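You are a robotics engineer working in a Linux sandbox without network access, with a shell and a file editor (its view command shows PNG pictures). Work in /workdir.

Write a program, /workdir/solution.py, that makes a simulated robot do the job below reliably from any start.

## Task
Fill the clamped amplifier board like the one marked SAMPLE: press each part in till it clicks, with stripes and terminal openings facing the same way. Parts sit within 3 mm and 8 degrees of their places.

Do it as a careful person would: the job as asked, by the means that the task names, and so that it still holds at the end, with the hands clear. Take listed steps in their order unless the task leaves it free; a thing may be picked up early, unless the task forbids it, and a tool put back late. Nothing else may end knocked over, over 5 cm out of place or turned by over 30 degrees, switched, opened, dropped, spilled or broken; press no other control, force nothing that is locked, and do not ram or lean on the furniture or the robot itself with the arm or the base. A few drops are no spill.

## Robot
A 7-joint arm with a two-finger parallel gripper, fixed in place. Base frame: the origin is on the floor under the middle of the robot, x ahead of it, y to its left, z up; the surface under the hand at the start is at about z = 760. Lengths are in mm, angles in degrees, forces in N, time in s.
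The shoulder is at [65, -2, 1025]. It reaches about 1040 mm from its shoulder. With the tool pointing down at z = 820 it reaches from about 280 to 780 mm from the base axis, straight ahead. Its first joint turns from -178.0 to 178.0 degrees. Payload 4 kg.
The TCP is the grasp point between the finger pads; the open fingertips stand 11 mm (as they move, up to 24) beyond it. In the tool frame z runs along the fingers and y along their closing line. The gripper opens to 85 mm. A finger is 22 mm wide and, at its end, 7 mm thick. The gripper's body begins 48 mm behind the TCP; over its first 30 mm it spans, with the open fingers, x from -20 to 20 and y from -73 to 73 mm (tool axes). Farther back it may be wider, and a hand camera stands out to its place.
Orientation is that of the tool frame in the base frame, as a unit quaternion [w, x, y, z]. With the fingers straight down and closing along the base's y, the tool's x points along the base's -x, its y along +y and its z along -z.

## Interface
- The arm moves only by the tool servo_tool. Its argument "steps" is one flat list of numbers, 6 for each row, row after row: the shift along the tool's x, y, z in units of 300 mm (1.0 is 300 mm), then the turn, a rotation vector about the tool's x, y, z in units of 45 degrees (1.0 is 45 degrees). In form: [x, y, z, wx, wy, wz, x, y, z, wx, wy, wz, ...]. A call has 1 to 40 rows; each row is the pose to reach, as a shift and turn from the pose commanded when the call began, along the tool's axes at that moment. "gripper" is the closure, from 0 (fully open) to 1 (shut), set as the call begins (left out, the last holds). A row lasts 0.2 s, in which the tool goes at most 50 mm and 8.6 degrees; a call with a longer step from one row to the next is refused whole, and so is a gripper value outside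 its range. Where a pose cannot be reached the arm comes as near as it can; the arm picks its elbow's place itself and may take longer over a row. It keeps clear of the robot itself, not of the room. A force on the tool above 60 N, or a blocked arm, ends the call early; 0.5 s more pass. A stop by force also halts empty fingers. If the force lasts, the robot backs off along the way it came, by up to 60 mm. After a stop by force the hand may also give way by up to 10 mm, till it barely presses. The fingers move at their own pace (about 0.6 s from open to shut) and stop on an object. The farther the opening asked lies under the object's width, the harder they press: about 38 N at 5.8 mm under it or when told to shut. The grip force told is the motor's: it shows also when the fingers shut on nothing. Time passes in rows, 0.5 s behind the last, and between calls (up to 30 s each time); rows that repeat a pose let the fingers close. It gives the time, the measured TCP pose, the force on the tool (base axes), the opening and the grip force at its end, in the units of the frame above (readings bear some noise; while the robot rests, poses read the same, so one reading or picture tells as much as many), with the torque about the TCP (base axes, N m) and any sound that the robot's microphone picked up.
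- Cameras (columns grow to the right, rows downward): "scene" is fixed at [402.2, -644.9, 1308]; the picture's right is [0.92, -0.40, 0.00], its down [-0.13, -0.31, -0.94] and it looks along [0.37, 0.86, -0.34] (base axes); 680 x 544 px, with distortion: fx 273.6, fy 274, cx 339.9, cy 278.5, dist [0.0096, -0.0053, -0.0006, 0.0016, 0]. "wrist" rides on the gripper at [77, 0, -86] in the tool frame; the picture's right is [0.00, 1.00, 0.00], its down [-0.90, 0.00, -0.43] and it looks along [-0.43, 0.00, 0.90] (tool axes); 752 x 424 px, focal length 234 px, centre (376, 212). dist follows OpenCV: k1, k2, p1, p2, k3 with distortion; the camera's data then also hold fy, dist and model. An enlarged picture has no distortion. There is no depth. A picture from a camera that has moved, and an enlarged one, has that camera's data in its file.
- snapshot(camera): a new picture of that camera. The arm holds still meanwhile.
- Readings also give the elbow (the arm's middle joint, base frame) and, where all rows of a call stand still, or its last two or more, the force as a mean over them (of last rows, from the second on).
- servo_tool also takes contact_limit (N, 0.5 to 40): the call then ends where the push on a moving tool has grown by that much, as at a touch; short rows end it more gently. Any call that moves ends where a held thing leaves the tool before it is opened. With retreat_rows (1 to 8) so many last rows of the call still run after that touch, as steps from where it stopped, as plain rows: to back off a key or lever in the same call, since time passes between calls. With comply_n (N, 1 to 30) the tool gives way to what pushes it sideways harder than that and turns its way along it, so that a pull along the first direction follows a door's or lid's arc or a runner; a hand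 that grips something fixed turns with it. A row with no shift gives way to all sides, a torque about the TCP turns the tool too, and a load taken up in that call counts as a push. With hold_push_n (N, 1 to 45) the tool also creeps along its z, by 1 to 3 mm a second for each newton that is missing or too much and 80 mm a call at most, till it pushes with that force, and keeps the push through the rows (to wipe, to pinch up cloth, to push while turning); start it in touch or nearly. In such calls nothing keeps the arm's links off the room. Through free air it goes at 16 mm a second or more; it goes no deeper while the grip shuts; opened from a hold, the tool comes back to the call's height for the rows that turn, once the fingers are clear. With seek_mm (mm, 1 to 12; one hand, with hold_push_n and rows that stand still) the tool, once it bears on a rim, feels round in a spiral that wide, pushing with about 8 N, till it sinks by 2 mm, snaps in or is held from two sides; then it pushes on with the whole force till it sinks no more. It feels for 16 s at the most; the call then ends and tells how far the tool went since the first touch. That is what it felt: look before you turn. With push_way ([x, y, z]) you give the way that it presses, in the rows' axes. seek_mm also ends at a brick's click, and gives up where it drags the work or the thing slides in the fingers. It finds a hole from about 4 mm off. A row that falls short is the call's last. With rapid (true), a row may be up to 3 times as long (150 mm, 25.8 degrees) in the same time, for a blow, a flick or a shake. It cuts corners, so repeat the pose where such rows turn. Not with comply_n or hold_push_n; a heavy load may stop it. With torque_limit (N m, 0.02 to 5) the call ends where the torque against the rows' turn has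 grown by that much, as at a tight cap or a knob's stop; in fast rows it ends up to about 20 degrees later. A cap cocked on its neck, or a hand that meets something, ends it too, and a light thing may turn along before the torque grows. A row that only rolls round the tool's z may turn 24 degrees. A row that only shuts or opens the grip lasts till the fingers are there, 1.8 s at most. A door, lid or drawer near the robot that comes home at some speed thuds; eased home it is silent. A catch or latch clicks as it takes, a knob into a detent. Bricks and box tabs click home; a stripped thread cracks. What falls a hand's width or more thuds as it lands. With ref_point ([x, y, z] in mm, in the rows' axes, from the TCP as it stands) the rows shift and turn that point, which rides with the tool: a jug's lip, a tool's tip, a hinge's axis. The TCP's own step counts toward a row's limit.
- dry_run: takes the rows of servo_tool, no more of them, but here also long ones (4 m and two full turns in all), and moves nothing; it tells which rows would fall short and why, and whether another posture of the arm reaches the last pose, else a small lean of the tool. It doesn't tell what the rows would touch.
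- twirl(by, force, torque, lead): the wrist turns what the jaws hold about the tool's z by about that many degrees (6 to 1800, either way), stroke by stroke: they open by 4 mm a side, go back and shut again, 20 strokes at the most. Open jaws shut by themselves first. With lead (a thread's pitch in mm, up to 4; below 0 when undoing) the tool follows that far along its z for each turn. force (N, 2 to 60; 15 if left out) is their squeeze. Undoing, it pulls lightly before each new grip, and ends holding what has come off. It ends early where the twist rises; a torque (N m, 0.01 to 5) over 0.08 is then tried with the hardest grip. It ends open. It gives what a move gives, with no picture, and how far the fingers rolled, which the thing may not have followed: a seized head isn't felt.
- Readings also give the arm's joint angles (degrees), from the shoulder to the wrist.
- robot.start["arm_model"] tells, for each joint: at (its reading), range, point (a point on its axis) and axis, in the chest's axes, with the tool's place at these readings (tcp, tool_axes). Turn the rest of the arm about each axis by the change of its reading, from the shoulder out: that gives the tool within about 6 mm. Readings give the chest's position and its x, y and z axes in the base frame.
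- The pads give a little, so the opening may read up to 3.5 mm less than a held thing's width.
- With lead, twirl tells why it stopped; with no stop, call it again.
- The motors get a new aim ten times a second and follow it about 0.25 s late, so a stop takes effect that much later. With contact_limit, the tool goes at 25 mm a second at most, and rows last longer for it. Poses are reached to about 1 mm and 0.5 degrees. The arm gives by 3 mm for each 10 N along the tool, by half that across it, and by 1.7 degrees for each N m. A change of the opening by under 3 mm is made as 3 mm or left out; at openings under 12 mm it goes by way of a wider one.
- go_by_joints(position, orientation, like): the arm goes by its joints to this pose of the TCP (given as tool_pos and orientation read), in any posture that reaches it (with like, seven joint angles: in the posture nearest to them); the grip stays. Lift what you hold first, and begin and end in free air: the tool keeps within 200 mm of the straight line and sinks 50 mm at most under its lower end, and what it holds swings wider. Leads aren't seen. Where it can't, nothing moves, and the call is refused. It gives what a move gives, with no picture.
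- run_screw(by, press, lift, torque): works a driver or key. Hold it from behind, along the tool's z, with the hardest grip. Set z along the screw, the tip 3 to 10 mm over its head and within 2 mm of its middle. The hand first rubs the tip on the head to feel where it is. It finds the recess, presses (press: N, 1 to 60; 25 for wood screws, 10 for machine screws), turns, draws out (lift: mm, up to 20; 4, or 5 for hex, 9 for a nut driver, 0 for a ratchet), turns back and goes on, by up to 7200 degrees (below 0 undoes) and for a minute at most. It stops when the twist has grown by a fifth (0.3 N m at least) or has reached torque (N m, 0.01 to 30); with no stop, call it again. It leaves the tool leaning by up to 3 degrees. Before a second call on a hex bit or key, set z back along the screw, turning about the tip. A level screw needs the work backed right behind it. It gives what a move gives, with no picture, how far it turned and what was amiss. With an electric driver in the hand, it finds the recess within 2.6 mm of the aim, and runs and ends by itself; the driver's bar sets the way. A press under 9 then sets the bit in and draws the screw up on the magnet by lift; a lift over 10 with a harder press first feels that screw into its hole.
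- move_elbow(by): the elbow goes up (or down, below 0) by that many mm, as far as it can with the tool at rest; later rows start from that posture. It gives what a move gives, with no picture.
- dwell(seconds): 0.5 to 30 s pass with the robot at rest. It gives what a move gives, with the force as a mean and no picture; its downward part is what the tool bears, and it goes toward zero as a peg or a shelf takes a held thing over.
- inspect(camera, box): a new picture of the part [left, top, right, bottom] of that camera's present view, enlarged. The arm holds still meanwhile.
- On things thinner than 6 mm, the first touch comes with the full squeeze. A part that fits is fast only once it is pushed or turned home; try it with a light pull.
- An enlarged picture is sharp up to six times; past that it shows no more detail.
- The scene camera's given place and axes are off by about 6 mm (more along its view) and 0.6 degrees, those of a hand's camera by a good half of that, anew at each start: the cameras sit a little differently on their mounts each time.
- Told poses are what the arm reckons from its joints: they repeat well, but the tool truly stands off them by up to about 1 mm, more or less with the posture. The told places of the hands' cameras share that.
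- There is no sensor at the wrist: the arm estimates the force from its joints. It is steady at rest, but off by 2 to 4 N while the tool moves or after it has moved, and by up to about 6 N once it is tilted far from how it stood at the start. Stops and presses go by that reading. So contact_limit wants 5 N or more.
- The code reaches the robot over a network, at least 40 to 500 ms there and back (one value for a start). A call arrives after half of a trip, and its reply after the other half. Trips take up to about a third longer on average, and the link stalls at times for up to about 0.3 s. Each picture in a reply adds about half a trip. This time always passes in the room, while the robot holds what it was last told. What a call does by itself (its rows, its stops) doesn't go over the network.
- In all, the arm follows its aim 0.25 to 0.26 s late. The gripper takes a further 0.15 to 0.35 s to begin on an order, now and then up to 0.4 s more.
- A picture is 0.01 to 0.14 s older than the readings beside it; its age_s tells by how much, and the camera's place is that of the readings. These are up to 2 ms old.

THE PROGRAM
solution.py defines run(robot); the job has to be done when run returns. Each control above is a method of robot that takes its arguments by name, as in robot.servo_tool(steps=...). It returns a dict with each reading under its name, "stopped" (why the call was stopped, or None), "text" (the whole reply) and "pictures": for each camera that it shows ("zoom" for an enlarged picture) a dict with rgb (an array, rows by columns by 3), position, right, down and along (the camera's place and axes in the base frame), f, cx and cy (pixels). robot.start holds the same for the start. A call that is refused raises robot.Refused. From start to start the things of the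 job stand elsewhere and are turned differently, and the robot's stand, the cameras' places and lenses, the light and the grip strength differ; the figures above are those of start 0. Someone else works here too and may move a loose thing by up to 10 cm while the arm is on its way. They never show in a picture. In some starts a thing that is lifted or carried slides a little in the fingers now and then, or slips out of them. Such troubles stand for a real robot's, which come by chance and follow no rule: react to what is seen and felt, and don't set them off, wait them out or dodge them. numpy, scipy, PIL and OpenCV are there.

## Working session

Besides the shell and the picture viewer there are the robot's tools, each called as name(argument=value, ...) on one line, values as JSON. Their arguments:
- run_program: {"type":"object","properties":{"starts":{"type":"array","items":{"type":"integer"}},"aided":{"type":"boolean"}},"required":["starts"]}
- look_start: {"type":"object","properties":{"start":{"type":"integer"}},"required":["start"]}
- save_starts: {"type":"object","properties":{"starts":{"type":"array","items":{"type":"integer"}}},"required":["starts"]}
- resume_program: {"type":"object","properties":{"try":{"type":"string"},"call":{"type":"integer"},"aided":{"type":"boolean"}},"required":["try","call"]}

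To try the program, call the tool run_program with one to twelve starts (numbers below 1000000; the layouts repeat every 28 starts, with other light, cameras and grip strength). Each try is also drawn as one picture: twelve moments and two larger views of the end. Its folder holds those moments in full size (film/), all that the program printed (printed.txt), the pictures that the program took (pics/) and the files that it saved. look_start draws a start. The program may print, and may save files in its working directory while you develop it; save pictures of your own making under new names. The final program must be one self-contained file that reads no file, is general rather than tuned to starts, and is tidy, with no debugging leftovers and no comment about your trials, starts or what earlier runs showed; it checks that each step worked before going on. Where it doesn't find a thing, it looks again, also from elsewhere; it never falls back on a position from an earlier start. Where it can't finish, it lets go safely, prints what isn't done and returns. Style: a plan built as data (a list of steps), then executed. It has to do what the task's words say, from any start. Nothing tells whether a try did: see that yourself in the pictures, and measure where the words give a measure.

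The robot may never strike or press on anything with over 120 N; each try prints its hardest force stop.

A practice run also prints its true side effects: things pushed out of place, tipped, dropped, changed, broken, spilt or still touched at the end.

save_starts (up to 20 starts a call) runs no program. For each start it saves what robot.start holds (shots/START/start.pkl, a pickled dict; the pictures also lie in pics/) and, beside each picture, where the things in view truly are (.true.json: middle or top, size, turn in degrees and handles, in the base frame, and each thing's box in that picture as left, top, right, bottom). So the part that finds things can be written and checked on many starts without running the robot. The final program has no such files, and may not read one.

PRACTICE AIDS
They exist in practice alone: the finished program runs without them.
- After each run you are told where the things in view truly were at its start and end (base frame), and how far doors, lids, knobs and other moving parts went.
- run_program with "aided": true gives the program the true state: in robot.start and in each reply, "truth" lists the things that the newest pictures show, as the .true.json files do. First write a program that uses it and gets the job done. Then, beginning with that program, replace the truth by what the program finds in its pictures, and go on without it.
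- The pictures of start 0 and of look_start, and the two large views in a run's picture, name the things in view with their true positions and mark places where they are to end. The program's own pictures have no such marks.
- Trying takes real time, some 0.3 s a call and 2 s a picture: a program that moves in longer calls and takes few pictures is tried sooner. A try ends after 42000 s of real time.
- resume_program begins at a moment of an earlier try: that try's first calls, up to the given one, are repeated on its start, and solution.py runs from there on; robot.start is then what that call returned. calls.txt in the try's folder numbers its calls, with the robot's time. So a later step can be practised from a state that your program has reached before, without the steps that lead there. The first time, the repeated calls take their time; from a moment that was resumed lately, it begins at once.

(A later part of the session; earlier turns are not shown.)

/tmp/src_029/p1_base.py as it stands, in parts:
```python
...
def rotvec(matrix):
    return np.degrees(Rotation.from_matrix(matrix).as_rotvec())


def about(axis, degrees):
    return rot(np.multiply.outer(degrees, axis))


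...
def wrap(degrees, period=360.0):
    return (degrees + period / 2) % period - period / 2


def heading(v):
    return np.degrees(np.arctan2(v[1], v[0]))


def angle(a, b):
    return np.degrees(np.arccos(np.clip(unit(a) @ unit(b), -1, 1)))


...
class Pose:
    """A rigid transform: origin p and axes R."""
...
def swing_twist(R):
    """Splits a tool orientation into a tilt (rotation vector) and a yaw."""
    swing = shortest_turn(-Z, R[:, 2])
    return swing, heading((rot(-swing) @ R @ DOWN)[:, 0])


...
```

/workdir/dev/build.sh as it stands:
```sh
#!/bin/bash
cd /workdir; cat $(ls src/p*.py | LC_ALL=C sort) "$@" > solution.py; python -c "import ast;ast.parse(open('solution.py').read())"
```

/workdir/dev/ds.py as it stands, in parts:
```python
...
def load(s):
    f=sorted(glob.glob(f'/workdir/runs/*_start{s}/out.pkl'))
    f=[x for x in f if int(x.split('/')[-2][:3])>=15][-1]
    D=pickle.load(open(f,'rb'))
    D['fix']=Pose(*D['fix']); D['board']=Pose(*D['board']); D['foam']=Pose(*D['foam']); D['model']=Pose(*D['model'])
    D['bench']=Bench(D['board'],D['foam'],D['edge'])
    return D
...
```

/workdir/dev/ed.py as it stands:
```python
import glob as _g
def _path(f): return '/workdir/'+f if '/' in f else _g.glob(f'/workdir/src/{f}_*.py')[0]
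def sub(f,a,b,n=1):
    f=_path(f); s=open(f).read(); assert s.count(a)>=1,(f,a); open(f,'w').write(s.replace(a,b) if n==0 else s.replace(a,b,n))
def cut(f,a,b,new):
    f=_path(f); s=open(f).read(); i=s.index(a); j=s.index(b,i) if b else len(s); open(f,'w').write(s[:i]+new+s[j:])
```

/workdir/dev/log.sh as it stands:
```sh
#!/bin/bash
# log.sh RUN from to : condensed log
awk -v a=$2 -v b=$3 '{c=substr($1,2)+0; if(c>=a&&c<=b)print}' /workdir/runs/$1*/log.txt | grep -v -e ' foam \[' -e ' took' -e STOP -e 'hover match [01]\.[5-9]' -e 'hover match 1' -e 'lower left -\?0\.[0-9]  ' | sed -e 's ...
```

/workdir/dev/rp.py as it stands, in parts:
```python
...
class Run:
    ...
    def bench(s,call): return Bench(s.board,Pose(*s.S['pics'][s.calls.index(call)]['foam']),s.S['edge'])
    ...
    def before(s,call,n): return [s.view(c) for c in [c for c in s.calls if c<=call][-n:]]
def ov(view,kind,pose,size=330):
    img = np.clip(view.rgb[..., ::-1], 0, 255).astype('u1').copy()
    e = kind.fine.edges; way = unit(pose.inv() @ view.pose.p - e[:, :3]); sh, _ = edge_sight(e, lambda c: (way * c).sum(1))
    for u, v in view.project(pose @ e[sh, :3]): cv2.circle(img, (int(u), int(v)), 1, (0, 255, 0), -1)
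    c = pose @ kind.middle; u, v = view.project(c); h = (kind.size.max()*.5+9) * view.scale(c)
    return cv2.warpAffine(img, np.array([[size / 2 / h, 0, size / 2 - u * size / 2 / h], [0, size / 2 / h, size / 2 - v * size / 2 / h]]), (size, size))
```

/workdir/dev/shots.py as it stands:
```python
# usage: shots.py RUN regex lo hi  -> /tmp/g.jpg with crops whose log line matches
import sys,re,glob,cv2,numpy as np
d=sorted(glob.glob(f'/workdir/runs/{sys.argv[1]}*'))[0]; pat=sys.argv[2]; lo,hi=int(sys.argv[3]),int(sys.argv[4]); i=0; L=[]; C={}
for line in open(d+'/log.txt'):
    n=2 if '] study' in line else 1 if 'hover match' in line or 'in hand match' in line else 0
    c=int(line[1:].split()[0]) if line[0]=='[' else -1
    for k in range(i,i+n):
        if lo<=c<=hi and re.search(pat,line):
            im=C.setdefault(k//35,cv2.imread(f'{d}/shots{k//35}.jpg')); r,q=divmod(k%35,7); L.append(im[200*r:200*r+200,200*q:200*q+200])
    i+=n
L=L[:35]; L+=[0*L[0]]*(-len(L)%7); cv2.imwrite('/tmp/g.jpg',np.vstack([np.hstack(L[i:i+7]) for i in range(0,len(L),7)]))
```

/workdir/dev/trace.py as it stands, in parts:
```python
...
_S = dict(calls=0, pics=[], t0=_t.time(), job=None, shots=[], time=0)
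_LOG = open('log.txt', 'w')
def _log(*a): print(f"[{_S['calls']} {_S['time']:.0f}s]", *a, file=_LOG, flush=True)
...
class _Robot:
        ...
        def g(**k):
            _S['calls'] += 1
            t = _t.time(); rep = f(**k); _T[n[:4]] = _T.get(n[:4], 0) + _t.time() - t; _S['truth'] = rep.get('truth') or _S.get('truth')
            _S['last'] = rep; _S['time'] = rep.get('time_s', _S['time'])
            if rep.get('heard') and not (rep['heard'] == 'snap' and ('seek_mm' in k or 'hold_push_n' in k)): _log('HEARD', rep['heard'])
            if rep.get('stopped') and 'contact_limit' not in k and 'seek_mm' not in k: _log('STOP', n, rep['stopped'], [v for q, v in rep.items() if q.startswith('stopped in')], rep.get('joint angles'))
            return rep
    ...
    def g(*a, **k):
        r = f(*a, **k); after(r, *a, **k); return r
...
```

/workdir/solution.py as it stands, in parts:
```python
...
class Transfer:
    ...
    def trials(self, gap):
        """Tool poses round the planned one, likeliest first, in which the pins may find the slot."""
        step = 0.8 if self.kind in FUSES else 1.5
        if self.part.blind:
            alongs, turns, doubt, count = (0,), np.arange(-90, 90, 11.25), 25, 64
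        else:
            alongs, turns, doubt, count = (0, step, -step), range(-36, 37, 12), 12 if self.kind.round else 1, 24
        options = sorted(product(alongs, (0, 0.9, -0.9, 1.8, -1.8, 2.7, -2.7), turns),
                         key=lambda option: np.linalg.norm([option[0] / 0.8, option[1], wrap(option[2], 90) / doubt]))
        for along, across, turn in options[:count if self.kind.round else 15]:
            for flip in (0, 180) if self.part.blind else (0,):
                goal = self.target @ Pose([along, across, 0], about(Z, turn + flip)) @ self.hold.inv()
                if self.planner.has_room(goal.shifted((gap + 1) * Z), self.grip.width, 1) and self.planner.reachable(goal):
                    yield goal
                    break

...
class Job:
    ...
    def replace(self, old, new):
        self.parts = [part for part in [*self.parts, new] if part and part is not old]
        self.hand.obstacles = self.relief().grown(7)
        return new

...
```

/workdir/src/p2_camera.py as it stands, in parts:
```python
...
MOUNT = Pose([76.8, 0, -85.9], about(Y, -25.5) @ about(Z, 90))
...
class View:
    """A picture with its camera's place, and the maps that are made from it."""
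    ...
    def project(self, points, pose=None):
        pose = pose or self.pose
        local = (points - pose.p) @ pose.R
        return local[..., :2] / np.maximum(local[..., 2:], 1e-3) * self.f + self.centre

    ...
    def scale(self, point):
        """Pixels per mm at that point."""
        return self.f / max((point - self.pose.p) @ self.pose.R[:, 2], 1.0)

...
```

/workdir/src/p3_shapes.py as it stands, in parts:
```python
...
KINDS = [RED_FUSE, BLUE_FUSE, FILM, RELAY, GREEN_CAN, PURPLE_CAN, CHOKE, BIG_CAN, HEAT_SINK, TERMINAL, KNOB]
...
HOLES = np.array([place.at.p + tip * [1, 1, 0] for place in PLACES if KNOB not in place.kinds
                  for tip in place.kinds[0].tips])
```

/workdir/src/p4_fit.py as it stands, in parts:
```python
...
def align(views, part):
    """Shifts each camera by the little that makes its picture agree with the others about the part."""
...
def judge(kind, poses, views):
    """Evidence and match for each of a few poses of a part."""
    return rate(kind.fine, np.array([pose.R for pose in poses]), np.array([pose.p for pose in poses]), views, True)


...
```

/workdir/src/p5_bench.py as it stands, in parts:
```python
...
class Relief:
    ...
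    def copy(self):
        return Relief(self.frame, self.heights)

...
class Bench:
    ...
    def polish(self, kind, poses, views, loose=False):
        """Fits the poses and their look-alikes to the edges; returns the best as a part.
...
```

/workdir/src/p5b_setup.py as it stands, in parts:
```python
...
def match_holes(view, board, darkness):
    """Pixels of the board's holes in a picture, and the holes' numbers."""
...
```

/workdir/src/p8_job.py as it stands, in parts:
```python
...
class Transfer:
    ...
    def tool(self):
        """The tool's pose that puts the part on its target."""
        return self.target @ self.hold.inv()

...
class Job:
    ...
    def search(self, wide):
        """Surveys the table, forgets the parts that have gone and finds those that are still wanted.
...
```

```bash
cd /workdir && sed -n 140,166p src/p3_shapes.py; cat > /tmp/s1.py <<'E'
exec(open('/workdir/dev/rp.py').read())
import re
r=Run(29,11); S=r.S['states']; L=[]
for call in (948,1035,1043):
    views=r.before(call,2); k=min(q for q in S if q>=call)
    name,pp,sc,origin=[p for p in S[k]['parts'] if p[0]=='large capacitor'][-1]; kind=[q for q in KINDS if q.name==name][0]
    b=r.bench(r.calls[max(i for i,q in enumerate(r.calls) if q<=call)]); old=Pose(*pp)
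    best=b.polish(kind,[old],views,True); align(views,best); best=b.polish(kind,[best.pose],views,True)
    print(call,best.score,rotvec(old.R.T@best.pose.R))
    opts=[best.pose@Pose(R=about(Z,a)) for a in range(-90,91,10)]; print(judge(kind,opts,views)[0].round())
    L+=[ov(v,kind,best.pose,230) for v in views]
cv2.imwrite('/tmp/g.jpg',np.hstack(L))
E
python /tmp/s1.py
```

```text
class Kind:
    """A kind of part. Its frame: origin under the body's middle, z up, x along its row of pins."""

    def __init__(self, name, style, size, paint, spacing=0.0, pin_width=PIN_WIDTH):
        self.name, self.style, self.paint, self.spacing, self.pin_width = name, style, paint, spacing, pin_width
        self.size = np.array(size, float)
        self.width, self.depth, self.height = size
        self.low, self.high = self.size * [-0.5, -0.5, 0], self.size * [0.5, 0.5, 1]
        self.round = style in ("can", "choke", "knob")
        self.keyed = style in ("can", "terminal")
        self.pin = PIN if spacing else 0.0
        self.middle = Z * self.height / 2
        self.rough, self.fine = self.build(max(2.5, self.width / 7)), self.build(1.0)
        base = circle(self.width / 2, 16) if self.round else rectangle(self.width, self.depth)
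        self.body = np.vstack([base, base + self.height * Z])
        self.tips = np.array([[x, 0, -self.pin] for x in (-spacing / 2, spacing / 2)])
        self.hull = np.vstack([self.body, self.tips])
        self.cloud = np.vstack([self.hull, self.tips * [1, 1, 0.5]] + [base + t * self.height * Z for t in (0.25, 0.5, 0.75)])
        self.points = np.vstack([self.fine.skin[:, :3]] + [self.tips * [1, 1, t] for t in (0.2, 0.4, 0.75, 1)])
        rolls = np.arange(0, 360, 10 if self.round and spacing else 180)
        turns = np.concatenate([about(Z, rolls), about(X, 180) @ about(Z, rolls)])
        if abs(self.depth - self.height) < 4 and not self.round:
            turns = np.concatenate([turns, about(X, 90) @ turns])
        slips = np.arange(-6, 6.1, 1) if style == "fins" else [0]
        self.twins = [Pose(self.middle + slip * X, turn) @ Pose(-self.middle) for turn in turns for slip in slips]
948 0.7775030373227335 [ -0.96   0.54 -34.59]
[199. 187. 186. 184. 184. 180. 182. 196. 198. 212. 198. 192. 191. 207. 193. 194. 185. 156. 183.]
1035 0.73638328527614 [-0.13 -0.08 -4.  ]
[182. 175. 177. 183. 192. 200. 199. 191. 190. 206. 201. 181. 188. 161. 161. 170. 133. 138. 106.]
1043 0.7367180294143358 [-0.12  0.12  1.65]
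[187. 182. 180. 191. 195. 204. 201. 196. 195. 207. 204. 183. 186. 160. 165. 162. 139. 134. 117.]
```

View /tmp/g.jpg

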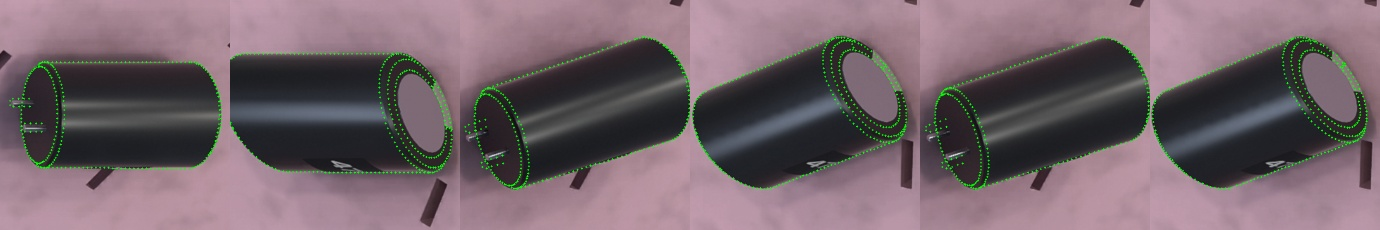

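```bash
cd /workdir && python - <<'E'
exec(open('/workdir/dev/ed.py').read())
cut('p8','        if self.part.blind:\n            alongs','            for flip in','''        if self.part.blind:
            alongs, turns, doubt, count = (0,), np.arange(-90, 90, 11.25), 25, 64
        else:
            alongs, turns, doubt, count = (0, step, -step), range(-48, 49, 12), *((12, 36) if self.kind.round else (1, 15))
        options = sorted(product(alongs, (0, 0.9, -0.9, 1.8, -1.8, 2.7, -2.7), turns),
                         key=lambda option: (option[0] / 0.8) ** 2 + option[1] ** 2 + abs(wrap(option[2], 90)) / doubt)
        for along, across, turn in options[:count]:
''')
E
grep -n "def wrap" -A3 src/p1_base.py; dev/build.sh dev/trace.py; cp -r src /tmp/src_030; python - <<'E'
exec(open('/workdir/solution.py').read().replace("open('log.txt', 'w')","open('/tmp/l.txt','w')"))
print('ok')
E
free -m
```

```text
39:def wrap(degrees, period=360.0):
40-    return (degrees + period / 2) % period - period / 2
41-
42-
ok
               total        used        free      shared  buff/cache   available
Mem:            3984         396        3309          13         529        3588
Swap:              0           0           0
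```

run_program(starts=[15,16,18,21,23,25,26], aided=true)

```text
start 15: the program ran to its end; ended at 2678 s after 1080 calls; force stops 0; side effects: none; picture: runs/030_start15/film.png
truly, at the start (base frame, mm): red plug fuse middle [383.0, 420.0, 768.0], turned 141.0 degrees; blue plug fuse middle [633.0, 420.0, 763.0], turned -134.0 degrees; yellow film capacitor middle [617.0, 382.0, 780.0], turned 40.0 degrees; yellow film capacitor middle [615.0, 122.0, 765.0], turned -96.0 degrees; grey terminal block middle [403.0, 342.0, 766.0], turned -131.0 degrees; grey terminal block middle [729.0, 152.0, 766.0], turned -88.0 degrees; orange relay middle [480.0, 251.0, 768.0], turned -142.0 degrees; orange relay middle [578.0, 154.0, 768.0], turned -178.0 degrees; copper choke middle [650.0, 90.0, 769.0], turned 41.0 degrees; copper choke middle [760.0, 114.0, 769.0], turned -52.0 degrees; slim green capacitor middle [560.0, 385.0, 766.0], turned 165.0 degrees; slim green capacitor middle [425.0, 282.0, 766.0], turned -20.0 degrees; slim purple capacitor middle [549.0, 221.0, 766.0], turned -51.0 degrees; slim purple capacitor middle [569.0, 472.0, 766.0], turned 124.0 degrees; heat sink middle [798.0, 162.0, 771.0], turned -59.0 degrees; large black capacitor middle [511.0, 197.0, 772.0], turned -25.0 degrees
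truly, at the end (base frame, mm): red plug fuse middle [390.0, 536.0, 786.0], turned -45.0 degrees; blue plug fuse middle [410.0, 516.0, 786.0], turned -45.0 degrees; yellow film capacitor middle [516.0, 410.0, 788.0], turned 136.0 degrees; yellow film capacitor middle [498.0, 429.0, 788.0], turned -44.0 degrees; grey terminal block middle [438.0, 428.0, 788.0], turned -45.0 degrees; grey terminal block middle [361.0, 504.0, 788.0], turned -45.0 degrees; orange relay middle [412.0, 453.0, 788.0], turned -45.0 degrees; orange relay middle [387.0, 479.0, 788.0], turned -45.0 degrees; copper choke middle [543.0, 443.0, 789.0], turned -42.0 degrees; copper choke middle [520.0, 465.0, 789.0], turned -44.0 degrees; slim green capacitor middle [480.0, 446.0, 790.0], turned -44.0 degrees; slim green capacitor middle [429.0, 497.0, 790.0], turned -45.0 degrees; slim purple capacitor middle [463.0, 463.0, 790.0], turned -44.0 degrees; slim purple capacitor middle [446.0, 480.0, 790.0], turned -45.0 degrees; heat sink middle [487.0, 499.0, 795.0], turned -45.0 degrees; large black capacitor middle [424.0, 562.0, 798.0], turned -45.0 degrees
fit VOL: the knob sits badly in the fingers
all parts have clicked in
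END fitted 19 real s 2999 {'serv': 2318, 'snap': 1, 'insp': 197, 'go_b': 2, 'move': 55} troubles 1 MB 601 cpu 352

start 16: the program ran to its end; ended at 2560 s after 998 calls; force stops 0; side effects: none; picture: runs/030_start16/film.png
truly, at the start (base frame, mm): red plug fuse middle [509.0, 175.0, 763.0], turned 153.0 degrees; blue plug fuse middle [706.0, 253.0, 763.0], turned -146.0 degrees; yellow film capacitor middle [586.0, 74.0, 765.0], turned -132.0 degrees; yellow film capacitor middle [526.0, 134.0, 765.0], turned 60.0 degrees; grey terminal block middle [426.0, 400.0, 766.0], turned -131.0 degrees; grey terminal block middle [425.0, 227.0, 766.0], turned 64.0 degrees; orange relay middle [347.0, 377.0, 773.0], turned 109.0 degrees; orange relay middle [327.0, 335.0, 768.0], turned 141.0 degrees; copper choke middle [394.0, 272.0, 769.0], turned 121.0 degrees; copper choke middle [462.0, 173.0, 769.0], turned 117.0 degrees; slim green capacitor middle [632.0, 351.0, 766.0], turned 77.0 degrees; slim green capacitor middle [735.0, 215.0, 766.0], turned 34.0 degrees; slim purple capacitor middle [705.0, 177.0, 766.0], turned 134.0 degrees; slim purple capacitor middle [454.0, 425.0, 766.0], turned -155.0 degrees; heat sink middle [624.0, 298.0, 785.0], turned -45.0 degrees; large black capacitor middle [657.0, 213.0, 773.0], turned -48.0 degrees
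truly, at the end (base frame, mm): red plug fuse middle [284.0, 571.0, 786.0], turned -44.0 degrees; blue plug fuse middle [304.0, 552.0, 786.0], turned -44.0 degrees; yellow film capacitor middle [392.0, 464.0, 788.0], turned -45.0 degrees; yellow film capacitor middle [410.0, 445.0, 788.0], turned -45.0 degrees; grey terminal block middle [332.0, 463.0, 788.0], turned -45.0 degrees; grey terminal block middle [255.0, 540.0, 788.0], turned -45.0 degrees; orange relay middle [306.0, 489.0, 788.0], turned -45.0 degrees; orange relay middle [281.0, 514.0, 788.0], turned -45.0 degrees; copper choke middle [414.0, 501.0, 789.0], turned -45.0 degrees; copper choke middle [437.0, 478.0, 789.0], turned -42.0 degrees; slim green capacitor middle [374.0, 482.0, 790.0], turned -45.0 degrees; slim green capacitor middle [323.0, 532.0, 790.0], turned -45.0 degrees; slim purple capacitor middle [340.0, 515.0, 790.0], turned -47.0 degrees; slim purple capacitor middle [357.0, 499.0, 790.0], turned -45.0 degrees; heat sink middle [381.0, 534.0, 795.0], turned 135.0 degrees; large black capacitor middle [346.0, 569.0, 798.0], turned -45.0 degrees
fit K1: the arm was stopped on its way: stopped in row 4: the held thing left the tool; the commanded pose is now the measured one
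fit C3: the green capacitor is no longer where it was
all parts have clicked in
END fitted 19 real s 2811 {'serv': 2120, 'snap': 1, 'insp': 246, 'move': 62} troubles 2 MB 566 cpu 290

start 18: the program ran to its end; ended at 4044 s after 1564 calls; force stops 0; side effects: none; picture: runs/030_start18/film.png
truly, at the start (base frame, mm): red plug fuse middle [504.0, 398.0, 763.0], turned 171.0 degrees; blue plug fuse middle [342.0, 216.0, 763.0], turned 137.0 degrees; yellow film capacitor middle [664.0, 245.0, 765.0], turned 122.0 degrees; yellow film capacitor middle [568.0, 51.0, 765.0], turned 59.0 degrees; grey terminal block middle [607.0, 122.0, 766.0], turned 152.0 degrees; grey terminal block middle [407.0, 312.0, 766.0], turned -16.0 degrees; orange relay middle [427.0, 181.0, 768.0], turned -48.0 degrees; orange relay middle [258.0, 338.0, 768.0], turned 60.0 degrees; copper choke middle [611.0, 290.0, 773.0], turned 20.0 degrees; copper choke middle [643.0, 58.0, 769.0], turned 74.0 degrees; slim green capacitor middle [472.0, 317.0, 781.0], turned -45.0 degrees; slim green capacitor middle [478.0, 430.0, 766.0], turned 171.0 degrees; slim purple capacitor middle [529.0, 376.0, 766.0], turned -33.0 degrees; slim purple capacitor middle [375.0, 243.0, 766.0], turned 144.0 degrees; heat sink middle [472.0, 137.0, 771.0], turned -139.0 degrees; large black capacitor middle [471.0, 372.0, 772.0], turned 137.0 degrees
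truly, at the end (base frame, mm): red plug fuse middle [284.0, 501.0, 786.0], turned -45.0 degrees; blue plug fuse middle [304.0, 481.0, 786.0], turned -45.0 degrees; yellow film capacitor middle [410.0, 375.0, 788.0], turned -45.0 degrees; yellow film capacitor middle [392.0, 393.0, 788.0], turned 135.0 degrees; grey terminal block middle [255.0, 469.0, 788.0], turned -44.0 degrees; grey terminal block middle [331.0, 393.0, 788.0], turned -45.0 degrees; orange relay middle [306.0, 418.0, 788.0], turned 135.0 degrees; orange relay middle [281.0, 443.0, 788.0], turned 136.0 degrees; copper choke middle [437.0, 407.0, 789.0], turned 135.0 degrees; copper choke middle [414.0, 430.0, 789.0], turned 135.0 degrees; slim green capacitor middle [374.0, 411.0, 790.0], turned -48.0 degrees; slim green capacitor middle [323.0, 462.0, 790.0], turned -45.0 degrees; slim purple capacitor middle [357.0, 428.0, 790.0], turned -45.0 degrees; slim purple capacitor middle [340.0, 445.0, 790.0], turned -45.0 degrees; heat sink middle [514.0, 337.0, 784.0], turned 35.0 degrees; large black capacitor middle [346.0, 498.0, 798.0], turned -45.0 degrees
fit C5: the arm was stopped on its way: stopped in row 17: the held thing left the tool; the commanded pose is now the measured one
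fit HS1: the heat sink sits badly in the fingers
fit HS1: the heat sink sits badly in the fingers
fit L2: the choke sits badly in the fingers
fit L2: the choke sits badly in the fingers
fit J2: the pins of the terminal block do not find the slot
fit C4: the green capacitor sits badly in the fingers
fit HS1: the heat sink does not sit still in the fingers
fit HS1: the heat sink does not sit still in the fingers
fit HS1: the heat sink does not sit still in the fingers
fit HS1: the heat sink does not sit still in the fingers
END fitted 18 real s 4462 {'serv': 3121, 'snap': 1, 'insp': 357, 'move': 60, 'go_b': 8} troubles 14 MB 686 cpu 735

start 21: the program ran to its end; ended at 2704 s after 995 calls; force stops 0; side effects: none; picture: runs/030_start21/film.png
truly, at the start (base frame, mm): red plug fuse middle [674.0, 114.0, 763.0], turned 165.0 degrees; blue plug fuse middle [553.0, 430.0, 763.0], turned -72.0 degrees; yellow film capacitor middle [373.0, 300.0, 765.0], turned -141.0 degrees; yellow film capacitor middle [648.0, 153.0, 778.0], turned -45.0 degrees; grey terminal block middle [438.0, 210.0, 766.0], turned 39.0 degrees; grey terminal block middle [405.0, 260.0, 766.0], turned 132.0 degrees; orange relay middle [646.0, 41.0, 768.0], turned -47.0 degrees; orange relay middle [674.0, 233.0, 780.0], turned 94.0 degrees; copper choke middle [478.0, 189.0, 769.0], turned -171.0 degrees; copper choke middle [743.0, 133.0, 769.0], turned 61.0 degrees; slim green capacitor middle [783.0, 169.0, 766.0], turned 99.0 degrees; slim green capacitor middle [509.0, 154.0, 766.0], turned -139.0 degrees; slim purple capacitor middle [606.0, 24.0, 766.0], turned 47.0 degrees; slim purple capacitor middle [587.0, 83.0, 766.0], turned -36.0 degrees; heat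 sink middle [719.0, 57.0, 771.0], turned -122.0 degrees; large black capacitor middle [574.0, 348.0, 789.0], turned -45.0 degrees
truly, at the end (base frame, mm): red plug fuse middle [355.0, 501.0, 786.0], turned -45.0 degrees; blue plug fuse middle [375.0, 481.0, 786.0], turned -45.0 degrees; yellow film capacitor middle [462.0, 393.0, 788.0], turned -45.0 degrees; yellow film capacitor middle [481.0, 375.0, 788.0], turned 136.0 degrees; grey terminal block middle [326.0, 469.0, 788.0], turned -45.0 degrees; grey terminal block middle [402.0, 393.0, 788.0], turned -44.0 degrees; orange relay middle [351.0, 443.0, 788.0], turned -45.0 degrees; orange relay middle [377.0, 418.0, 788.0], turned 135.0 degrees; copper choke middle [508.0, 407.0, 789.0], turned -43.0 degrees; copper choke middle [485.0, 430.0, 789.0], turned 136.0 degrees; slim green capacitor middle [445.0, 411.0, 790.0], turned -45.0 degrees; slim green capacitor middle [394.0, 462.0, 790.0], turned -43.0 degrees; slim purple capacitor middle [428.0, 428.0, 790.0], turned -45.0 degrees; slim purple capacitor middle [411.0, 445.0, 790.0], turned -43.0 degrees; heat sink middle [452.0, 463.0, 795.0], turned 135.0 degrees; large black capacitor middle [417.0, 498.0, 798.0], turned -45.0 degrees
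fit J2: the terminal block is no longer where it was
fit HS1: the heat sink sits badly in the fingers
fit K2: the relay has slipped in the fingers
all parts have clicked in
END fitted 19 real s 3302 {'serv': 2242, 'snap': 1, 'insp': 242, 'move': 50, 'go_b': 2} troubles 3 MB 558 cpu 324

start 23: the program ran to its end; ended at 2673 s after 1061 calls; force stops 0; side effects: none; picture: runs/030_start23/film.png
truly, at the start (base frame, mm): red plug fuse middle [568.0, 338.0, 763.0], turned 34.0 degrees; blue plug fuse middle [403.0, 308.0, 763.0], turned -146.0 degrees; yellow film capacitor middle [618.0, 123.0, 765.0], turned -143.0 degrees; yellow film capacitor middle [682.0, 90.0, 765.0], turned 122.0 degrees; grey terminal block middle [549.0, 40.0, 766.0], turned 41.0 degrees; grey terminal block middle [492.0, 397.0, 766.0], turned 12.0 degrees; orange relay middle [382.0, 170.0, 768.0], turned 137.0 degrees; orange relay middle [641.0, 77.0, 768.0], turned 40.0 degrees; copper choke middle [427.0, 183.0, 769.0], turned 14.0 degrees; copper choke middle [443.0, 141.0, 769.0], turned 1.0 degrees; slim green capacitor middle [651.0, 248.0, 771.0], turned 51.0 degrees; slim green capacitor middle [479.0, 419.0, 767.0], turned 108.0 degrees; slim purple capacitor middle [599.0, 47.0, 766.0], turned 62.0 degrees; slim purple capacitor middle [370.0, 218.0, 766.0], turned -68.0 degrees; heat sink middle [315.0, 266.0, 771.0], turned 59.0 degrees; large black capacitor middle [487.0, 112.0, 772.0], turned -113.0 degrees
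truly, at the end (base frame, mm): red plug fuse middle [284.0, 501.0, 786.0], turned -45.0 degrees; blue plug fuse middle [304.0, 481.0, 786.0], turned -45.0 degrees; yellow film capacitor middle [410.0, 375.0, 788.0], turned 135.0 degrees; yellow film capacitor middle [392.0, 393.0, 788.0], turned 135.0 degrees; grey terminal block middle [255.0, 469.0, 788.0], turned -45.0 degrees; grey terminal block middle [332.0, 392.0, 788.0], turned -45.0 degrees; orange relay middle [281.0, 443.0, 788.0], turned -45.0 degrees; orange relay middle [306.0, 418.0, 788.0], turned -45.0 degrees; copper choke middle [437.0, 407.0, 789.0], turned -47.0 degrees; copper choke middle [414.0, 430.0, 789.0], turned -47.0 degrees; slim green capacitor middle [374.0, 411.0, 790.0], turned -45.0 degrees; slim green capacitor middle [323.0, 462.0, 790.0], turned -45.0 degrees; slim purple capacitor middle [357.0, 428.0, 790.0], turned -45.0 degrees; slim purple capacitor middle [340.0, 445.0, 790.0], turned -46.0 degrees; heat sink middle [381.0, 463.0, 795.0], turned -45.0 degrees; large black capacitor middle [318.0, 526.0, 798.0], turned -45.0 degrees
all parts have clicked in
END fitted 19 real s 3187 {'serv': 2192, 'snap': 1, 'insp': 235, 'move': 70} troubles 0 MB 646 cpu 318

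start 25: the program ran to its end; ended at 2788 s after 1043 calls; force stops 0; side effects: none; picture: runs/030_start25/film.png
truly, at the start (base frame, mm): red plug fuse middle [611.0, -10.0, 763.0], turned 166.0 degrees; blue plug fuse middle [478.0, 131.0, 763.0], turned -170.0 degrees; yellow film capacitor middle [326.0, 284.0, 765.0], turned -27.0 degrees; yellow film capacitor middle [574.0, 210.0, 778.0], turned -93.0 degrees; grey terminal block middle [363.0, 237.0, 766.0], turned -138.0 degrees; grey terminal block middle [402.0, 186.0, 766.0], turned 97.0 degrees; orange relay middle [485.0, 317.0, 768.0], turned 127.0 degrees; orange relay middle [432.0, 270.0, 768.0], turned 107.0 degrees; copper choke middle [518.0, 461.0, 769.0], turned -89.0 degrees; copper choke middle [578.0, 36.0, 769.0], turned -97.0 degrees; slim green capacitor middle [537.0, 302.0, 781.0], turned 92.0 degrees; slim green capacitor middle [669.0, 237.0, 766.0], turned 103.0 degrees; slim purple capacitor middle [722.0, 108.0, 766.0], turned 69.0 degrees; slim purple capacitor middle [673.0, 115.0, 766.0], turned -94.0 degrees; heat sink middle [597.0, 318.0, 771.0], turned 135.0 degrees; large black capacitor middle [653.0, 20.0, 772.0], turned -145.0 degrees
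truly, at the end (base frame, mm): red plug fuse middle [319.0, 465.0, 786.0], turned -45.0 degrees; blue plug fuse middle [339.0, 446.0, 786.0], turned -45.0 degrees; yellow film capacitor middle [427.0, 358.0, 788.0], turned -45.0 degrees; yellow film capacitor middle [445.0, 340.0, 788.0], turned 136.0 degrees; grey terminal block middle [367.0, 357.0, 788.0], turned -45.0 degrees; grey terminal block middle [290.0, 434.0, 788.0], turned -45.0 degrees; orange relay middle [316.0, 408.0, 788.0], turned -45.0 degrees; orange relay middle [341.0, 383.0, 788.0], turned -45.0 degrees; copper choke middle [472.0, 372.0, 789.0], turned 134.0 degrees; copper choke middle [450.0, 395.0, 789.0], turned -46.0 degrees; slim green capacitor middle [409.0, 376.0, 790.0], turned -45.0 degrees; slim green capacitor middle [358.0, 427.0, 790.0], turned -46.0 degrees; slim purple capacitor middle [375.0, 410.0, 790.0], turned -46.0 degrees; slim purple capacitor middle [392.0, 393.0, 790.0], turned -45.0 degrees; heat sink middle [416.0, 428.0, 795.0], turned 135.0 degrees; large black capacitor middle [382.0, 463.0, 798.0], turned -46.0 degrees
fit L2: there is no room to take the choke
fit C4: the green capacitor does not sit still in the fingers
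all parts have clicked in
END fitted 19 real s 3268 {'serv': 2270, 'snap': 2, 'insp': 260, 'move': 54} troubles 2 MB 585 cpu 307

start 26: the program ran to its end; ended at 3262 s after 1383 calls; force stops 0; side effects: none; picture: runs/030_start26/film.png
truly, at the start (base frame, mm): red plug fuse middle [781.0, 202.0, 763.0], turned -108.0 degrees; blue plug fuse middle [404.0, 257.0, 763.0], turned 149.0 degrees; yellow film capacitor middle [460.0, 221.0, 765.0], turned -10.0 degrees; yellow film capacitor middle [491.0, 147.0, 765.0], turned 27.0 degrees; grey terminal block middle [735.0, 158.0, 766.0], turned -73.0 degrees; grey terminal block middle [584.0, 82.0, 766.0], turned 142.0 degrees; orange relay middle [307.0, 345.0, 768.0], turned 117.0 degrees; orange relay middle [631.0, 34.0, 768.0], turned -28.0 degrees; copper choke middle [465.0, 306.0, 771.0], turned -7.0 degrees; copper choke middle [365.0, 294.0, 769.0], turned -180.0 degrees; slim green capacitor middle [564.0, 479.0, 767.0], turned 44.0 degrees; slim green capacitor middle [686.0, 122.0, 766.0], turned -155.0 degrees; slim purple capacitor middle [516.0, 341.0, 766.0], turned -35.0 degrees; slim purple capacitor middle [526.0, 137.0, 766.0], turned 20.0 degrees; heat sink middle [693.0, 271.0, 786.0], turned 45.0 degrees; large black capacitor middle [543.0, 375.0, 773.0], turned -45.0 degrees
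truly, at the end (base frame, mm): red plug fuse middle [781.0, 202.0, 763.0], turned -108.0 degrees; blue plug fuse middle [375.0, 481.0, 786.0], turned -45.0 degrees; yellow film capacitor middle [481.0, 375.0, 788.0], turned -45.0 degrees; yellow film capacitor middle [462.0, 393.0, 788.0], turned -45.0 degrees; grey terminal block middle [326.0, 469.0, 788.0], turned -45.0 degrees; grey terminal block middle [402.0, 392.0, 788.0], turned -45.0 degrees; orange relay middle [351.0, 443.0, 788.0], turned -45.0 degrees; orange relay middle [377.0, 418.0, 788.0], turned 135.0 degrees; copper choke middle [508.0, 407.0, 789.0], turned 135.0 degrees; copper choke middle [485.0, 430.0, 789.0], turned 138.0 degrees; slim green capacitor middle [445.0, 411.0, 790.0], turned -45.0 degrees; slim green capacitor middle [394.0, 462.0, 790.0], turned -45.0 degrees; slim purple capacitor middle [428.0, 428.0, 790.0], turned -45.0 degrees; slim purple capacitor middle [411.0, 445.0, 790.0], turned -45.0 degrees; heat sink middle [452.0, 463.0, 795.0], turned -45.0 degrees; large black capacitor middle [417.0, 498.0, 798.0], turned -45.0 degrees
fit C4: there is no room to take the green capacitor
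fit C1: the pins of the large capacitor do not find the slot
fit C6: there is no room to take the purple capacitor
fit C6: there is no room to take the purple capacitor
fit F1: there is no room to take the red fuse
fit F1: there is no room to take the red fuse
fit F1: there is no room to take the red fuse or to drag it out
fit F1: there is no room to take the red fuse or to drag it out
fit F1: there is no room to take the red fuse or to drag it out
fit F1: there is no room to take the red fuse or to drag it out
fit F1: there is no room to take the red fuse or to drag it out
END fitted 18 real s 3667 {'serv': 2612, 'snap': 1, 'insp': 265, 'move': 62, 'go_b': 9} troubles 14 MB 599 cpu 485
```

```bash
cd /workdir; cat dev/tr.sh; dev/tr.sh 030_start18 5 2>&1 | cut -c1-135 | head -120
```

```text
#!/bin/bash
# tr.sh RUN [before] : log lines leading up to each trouble
/workdir/dev/log.sh $1 0 99999 | grep -B${2:-4} -e TROUBLE -e HEARD | sed -e 's/ J \[.*//' -e 's/; the commanded pose.*//' | cut -c1-110
[85] ih [-0.1 0.1 -1.6] turn 1.0 
[87] L 1.9 touch
[88] seek [-0.2, 0.3, -6.5] None sank
[89] INS knob 0 off [-0. 0.5 -4.5]
[93] L 1.0 touch
[94] HEARD snap
--
[209] ih [-0.5 0.1 -0.3] turn 0.0 
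[211] L 0.8 touch
[212] seek [-0.1, 0.3, -8.1] None sank
[213] INS knob 3 off [-0.9 1. -7.2]
[217] L 1.2 touch
[218] HEARD snap
--
[282] ih [-0.9 -0. -0.6] turn -0.0 E [1.4 -0.4 -1.5] y-0 t0
[284] L 1.3
[290] choke at [0.7 17.5 9.1] t0 s1.13 m0.9 0 E [-0.9 -0.4 -0.2] y-0 t0
[290] PLAN insert choke lean 0 w 18.0 m0.87
[297] ih [-0.1 0. -1.6] turn -0.0 E [1.4 -0.4 -1.5] y0 t1
[299] HEARD snap
--
[378] hover 0.43 shift [-0.2 0.3 0. ]
[383] ih [-0.8 0.1 -1.9] turn -0.0 E [2. 0.4 -1.8] y2 t0
[385] L 1.7
[391] purple cap at [-0.7 16.2 9.6] t0 s1.01 m1.1 1 E [-0.1 -0.6 -0.7] y-1 t0
[391] PLAN insert purple cap lean 0 w 13.0 m0.88
[398] TROUBLE stopped in row 17: the held thing left the tool
--
[650] PLAN lay heat sink lean 1 w 40.0 m0.40
[657] L 5.0 touch
[665] heat sink at [-12.7 -1.4 10.6] t90 s0.65 m1.7 1 E [-0.4 -0.6 -0.1] y-0 t90
[665] PLAN stand heat sink lean 64 w 40.0 m0.30
[673] ih [-1.3 -0. -2.7] turn 3.0 E [1.9 0.4 -1.3] y0 t1
[673] TROUBLE the heat sink sits badly in the fingers
--
[685] heat sink at [-10.6 -0.9 10.5] t90 s0.71 m2.0 180 E [-0.5 0.2 -0.2] y-0 t90
[685] == HS1
[691] heat sink at [-11.5 -3.4 10.5] t90 s0.69 m2.7 180 E [-0.3 0. -0.1] y-0 t90
[691] PLAN stand heat sink lean 64 w 40.0 m0.29
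[698] ih [-0.9 -0.1 -1.9] turn -0.0 E [1.9 0.4 -1.5] y-0 t1
[698] TROUBLE the heat sink sits badly in the fingers
--
[740] ih [-0.9 -0. -1.1] turn -0.0 E [1.2 0.2 -1.3] y1 t0
[742] L 1.5
[748] purple cap at [47.9 -26. 10.1] t0 s1.01 m1.0 0 E [-0.1 -0.2 -0.1] y-0 t0
[748] PLAN insert purple cap lean 0 w 13.0 m0.89
[756] ih [-0. -0. -2.3] turn -0.0 E [1. 0.7 -1.8] y0 t0
[758] HEARD snap
--
[791] ih [-0.9 0.1 -0.6] turn -0.0 E [0.8 0.6 -0.5] y-0 t2
[793] L 1.7
[799] choke at [48.6 -24.3 9.1] t0 s1.13 m0.6 0 E [-0.2 -0.9 -0.2] y-0 t0
[799] PLAN insert choke lean 0 w 18.0 m0.87
[806] ih [0. -0. -3.7] turn -2.0 E [2. -0.9 -3.5] y-0 t0
[806] TROUBLE the choke sits badly in the fingers
[810] L 3.4
[813] L 3.5 touch
[816] L 3.7 touch
[819] L 8.3 touch
[819] TROUBLE the pins of the choke do not find the slot
--
[835] choke at [47.2 -24.5 9.2] t0 s1.14 m1.5 0 E [0.2 0.2 -0. ] y88 t0
[835] PLAN stand choke lean 0 w 18.0 m0.91
[843] foam came along False t44 18.1
[847] foam came along False t0 18.1
[852] ih [0. 0. -3.7] turn -2.0 E [1.4 0.1 -3.6] y89 t0
[852] TROUBLE the choke sits badly in the fingers
--
[880] L -0.4 touch
[888] term at [48.7 42.1 5.6] t90 s0.80 m2.1 30 E [-0.6 -0.2 -0. ] y0 t90
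[888] PLAN stand term lean 64 w 20.0 m0.26
[895] ih [-0.9 -0. -1.5] turn -4.0 E [3. 0.1 -3.9] y-0 t1
[897] L 8.4 touch
[897] TROUBLE the pins of the term do not find the slot
--
[1100] green cap at [-94.2 19.4 9.6] t0 s0.92 m2.3 0 E [-0.4 -0.2 -0.6] y0 t0
[1100] PLAN insert green cap lean 0 w 13.0 m0.93
[1109] foam came along False t36 12.7
[1113] foam came along False t0 12.7
[1116] ih [-0. -0. -3.7] turn -1.0 E [1.9 0.1 -3.1] y0 t1
[1116] TROUBLE the green cap sits badly in the fingers
--
[1268] L 5.4
[1271] L 2.9
[1278] heat sink at [76.2 62.6 14.9] t0 s0.71 m1.3 0 E [-0.5 -0.6 0.6] y-0 t0
[1278] PLAN insert heat sink lean 0 w 22.0 m0.64
[1285] ih [-0. -0. 2.2] turn -24.0 E [0.8 -0.4 1.5] y0 t0
[1285] TROUBLE the heat sink does not sit still in the fingers
--
[1319] L 6.0 touch
[1322] L 6.0 touch
[1325] L 6.1 touch
[1328] L 6.1 touch
[1331] L 6.2 touch
[1332] TROUBLE the pins of the heat sink do not find the slot
--
[1354] heat sink at [56.4 63.1 17. ] t9 s0.63 m0.8 180 E [0.2 -0.1 -0.2] y-0 t9
[1354] PLAN insert heat sink! lean 28 w 22.0 m0.49
[1362] foam came along False t51 21.9
[1366] foam came along False t28 21.9
[1369] ih [2.3 -0. 7. ] turn -27.0 E [4.5 -0.6 7.5] y0 t1
[1369] TROUBLE the heat sink does not sit still in the fingers
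--
[1493] L 6.4 touch
[1496] L 1.5
[1502] heat sink at [75. 61.6 14.3] t0 s0.72 m2.2 180 E [-0.1 -0.6 0. ] y-0 t0
[1502] PLAN insert heat sink lean 0 w 22.0 m0.64
[1509] ih [0.1 0. 4.6] turn -2.0 E [0. -0.8 0.8] y0 t2
[1509] TROUBLE the heat sink does not sit still in the fingers
--
[1546] heat sink at [75.9 61.7 14.8] t0 s0.72 m1.8 0 E [-0.7 -0.3 0.6] y-0 t0
[1546] PLAN insert heat sink! lean 15 w 22.0 m0.55
[1555] foam came along False t46 21.9
[1559] foam came along False t15 21.9
[1562] ih [-1.8 -0. -6.6] turn -6.0 E [0.7 -0.9 -6.6] y0 t0
[1562] TROUBLE the heat sink does not sit still in the fingers
[1564] TROUBLE stopped in row 20: the held thing left the tool
```

```bash
cd /workdir && python dev/shots.py 030_start18 "in hand" 640 1570; for s in 15 16 18 21 23 25 26; do python - <<E
import re,numpy as np,pickle
L=[l for l in open('/workdir/runs/030_start$s/log.txt') if 'in hand' in l and 'ERR' in l]
f=lambda t:np.array(t.split(),float)
A=np.array([np.r_[f(re.search(r'shift \[(.*?)\]',l)[1]),f(re.search(r'ERR \[(.*?)\]',l)[1])] for l in L])
S=pickle.load(open('/workdir/runs/030_start$s/state.pkl','rb'))
from scipy.spatial.transform import Rotation as R
print($s,len(A),'shift',np.median(A[:,:3],0),'err',np.median(A[:,3:],0),'err before',np.median(A[:,3:]-A[:,:3],0).round(1),'fix',S['fix'][0].round(1),R.from_matrix(S['fix'][1]).as_rotvec(degrees=True).round(2))
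E
done
```

```text
15 32 shift [-0.4  0.  -0.3] err [ 0.45 -0.4   0.  ] err before [ 0.8 -0.4  0.3] fix [ 1.   4.7 -1.4] [ 0.08 -0.23 -0.01]
16 31 shift [0.1 0.  0.1] err [ 0.7 -0.1 -0.3] err before [ 0.4 -0.1 -0.3] fix [-0.2 -1.7 -7.5] [0.32 0.2  0.14]
18 45 shift [-0.6  0.  -0.6] err [ 1.2 -0.1 -1.1] err before [ 1.7 -0.1  0.1] fix [1.4 5.9 2.1] [ 0.33 -0.3   0.26]
21 30 shift [0.1 0.  0.1] err [ 0.2  -0.15 -0.1 ] err before [ 0.1 -0.2 -0.2] fix [1.6 1.7 6.6] [-0.24  0.2   0.24]
23 34 shift [0.1 0.  0.1] err [0.4  0.   0.05] err before [0.3 0.  0. ] fix [ 1.6 -1.5 -7. ] [0.25 0.   0.1 ]
25 33 shift [0.1 0.  0.1] err [ 0.2 -0.1  0.1] err before [ 0.  -0.1  0. ] fix [ 0.8  1.7 -0.8] [ 0.55 -0.09  0.22]
26 31 shift [0.1 0.  0.1] err [ 0.  -0.2  0.2] err before [ 0.  -0.2  0.1] fix [-1.9  0.6  3.7] [-0.26  0.08  0.15]
```

View /tmp/g.jpg

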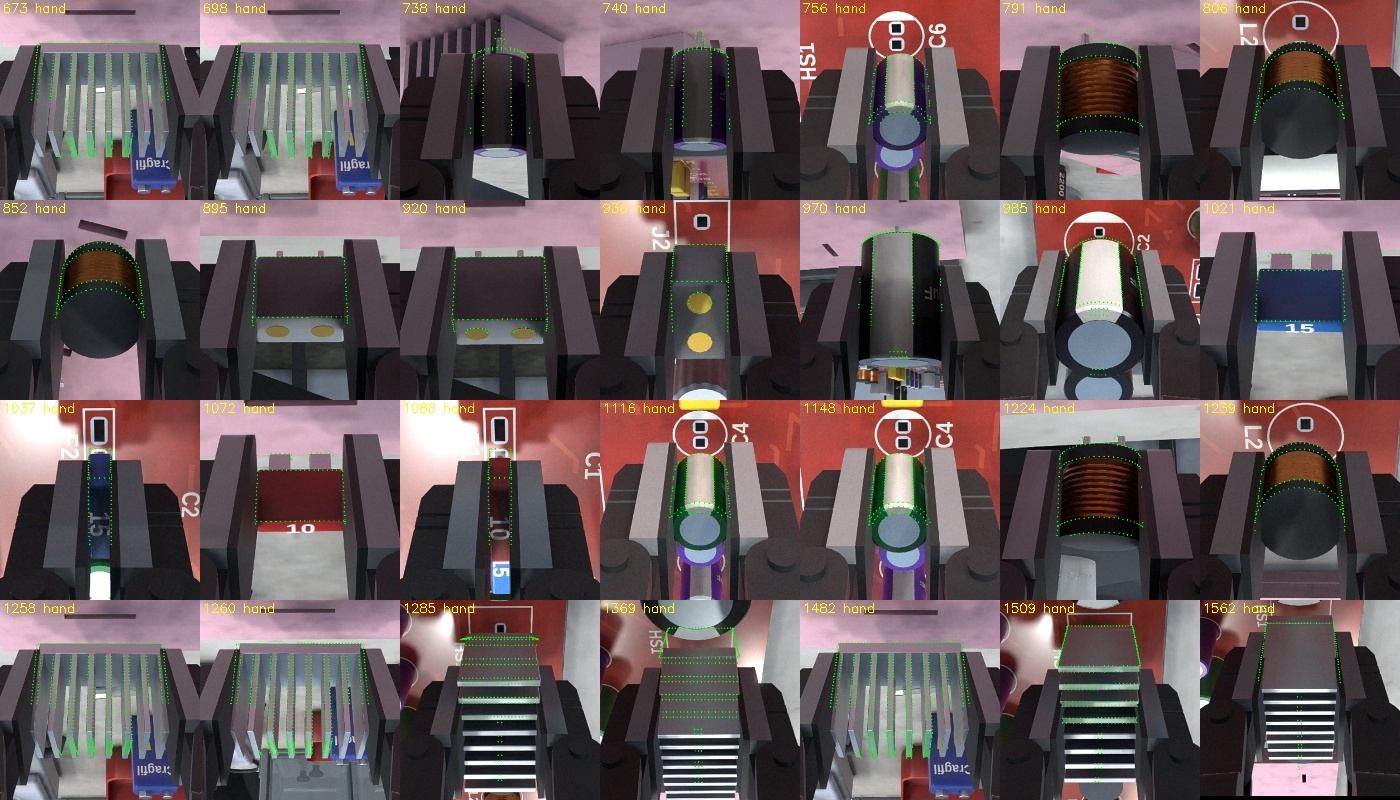

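```bash
cd /workdir && cat > /tmp/c1.py <<'E'
exec(open('/workdir/dev/rp.py').read())
np.set_printoptions(precision=2)
for s in (18,15,23):
    r=Run(30,s); views=[]
    for i,e in enumerate(r.S['pics']):
        if e['foam']: break
        pic=json.load(open(r.files[i][:-3]+'json')); pic['rgb']=cv2.imread(r.files[i])[...,::-1].copy(); views.append(View(pic,Pose(),r.S['balance']))
    fix=Pose(*r.S['fix']); print(s,len(views),fix.p,rotvec(fix.R))
    for v in views:
        px,h=max((match_holes(v,r.board,d) for d in (.5,.6,.7)),key=lambda m:len(m[1]))
        if len(h)<3: print('  none'); continue
        res=(v.project(r.board@HOLES[h],v.tool@MOUNT@fix)-px)/v.scale(r.board.p)
        print('  n',len(h),'yaw %.0f lean %.0f'%(wrap(swing_twist(v.tool.R)[1]-heading(r.board.p)-180),angle(v.tool.R[:,2],-Z)),'mean',res.mean(0),'sd',res.std(0))
E
python /tmp/c1.py; grep "hover match" runs/030_start18/log.txt | sed -n 1,14p | cut -c1-120
```

```text
18 7 [1.44 5.91 2.1 ] [ 0.33 -0.3   0.26]
  n 27 yaw 93 lean 0 mean [0.1  0.08] sd [0.04 0.06]
  n 31 yaw -0 lean 0 mean [-0.12 -0.12] sd [0.09 0.05]
  n 30 yaw -93 lean 0 mean [0.12 0.03] sd [0.05 0.06]
  n 30 yaw -78 lean 45 mean [ 0.13 -0.09] sd [0.04 0.05]
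  n 32 yaw -118 lean 15 mean [-0.07  0.01] sd [0.13 0.07]
  n 33 yaw -44 lean 18 mean [-0.24  0.19] sd [0.07 0.06]
  n 31 yaw 39 lean 21 mean [ 0.09 -0.01] sd [0.05 0.05]
15 6 [ 1.04  4.71 -1.41] [ 0.08 -0.23 -0.01]
  n 28 yaw 92 lean 0 mean [-0.04  0.04] sd [0.06 0.06]
  n 29 yaw 62 lean 31 mean [0.07 0.15] sd [0.05 0.07]
  n 32 yaw -1 lean 0 mean [-0.12 -0.04] sd [0.07 0.12]
  n 32 yaw -93 lean 0 mean [0.03 0.06] sd [0.06 0.07]
  n 29 yaw -79 lean 45 mean [-0.18 -0.1 ] sd [0.08 0.05]
  n 31 yaw -118 lean 15 mean [ 0.26 -0.1 ] sd [0.05 0.05]
23 7 [ 1.58 -1.53 -6.95] [0.25 0.   0.1 ]
  n 32 yaw 93 lean 0 mean [0.01 0.1 ] sd [0.04 0.06]
  n 31 yaw 0 lean 0 mean [0.05 0.02] sd [0.1  0.06]
  n 32 yaw -93 lean 0 mean [ 0.06 -0.07] sd [0.05 0.07]
  n 27 yaw -77 lean 45 mean [ 0.17 -0.08] sd [0.04 0.05]
  n 30 yaw -118 lean 15 mean [-0.19  0.09] sd [0.05 0.06]
  n 31 yaw -44 lean 18 mean [-0.11  0.05] sd [0.05 0.05]
  n 32 yaw 39 lean 21 mean [ 0.04 -0.11] sd [0.06 0.05]
[80 190s]   hover match 0.89 shift [-0.1  0.2  0. ] J [ 21.  47. -23.  82.  20.  55. -44.]
[104 268s]   hover match 1.01 shift [0.1 0.2 0. ] J [  2.  61. -33.  57.  31.  69.  10.]
[120 311s]   hover match 0.85 shift [0.4 0.3 0. ] J [  98.   68.   58.  114.   30.   16. -120.]
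[135 347s]   hover match 0.72 shift [-0.  -0.3  0. ] J [  7.  44. -23.  88.  21.  52.  -8.]
[155 414s]   hover match 0.90 shift [-0.1 -0.2  0. ] J [ 41.  34. -26. 114.  24.  37.  68.]
[170 453s]   hover match 0.81 shift [0.2 0.1 0. ] J [102.  74.  65. 114.  -2.  16. -91.]
[185 490s]   hover match 1.00 shift [ 0.3 -0.1  0. ] J [ 37.  43.  27.  90. -23.  53. -47.]
[204 547s]   hover match 0.93 shift [0.2 0.5 0. ] J [ 16.  36.  11. 103. -10.  42.   4.]
[227 619s]   hover match 0.87 shift [ 0.   0.3 -0. ] J [-10.  45. -25.  90.  22.  50. 126.]
[243 658s]   hover match 0.80 shift [-0.2  0.2  0. ] J [101.  73.  64. 115.   4.  15. -96.]
[258 695s]   hover match 1.03 shift [-0.1  0.1 -0. ] J [ 34.  42.  22.  90. -19.  51. -51.]
[277 746s]   hover match 0.84 shift [-0.2  0.1  0. ] J [-50.  78. -52.  81. -16.  47. 114.]
[292 781s]   hover match 1.14 shift [-0.   0.2 -0. ] J [ 27.  43.   0.  84.  -0.  53. 108.]
[310 826s]   hover match 0.92 shift [-0.2  0.1  0. ] J [ 43.  34.  24. 113. -22.  38.  37.]
```

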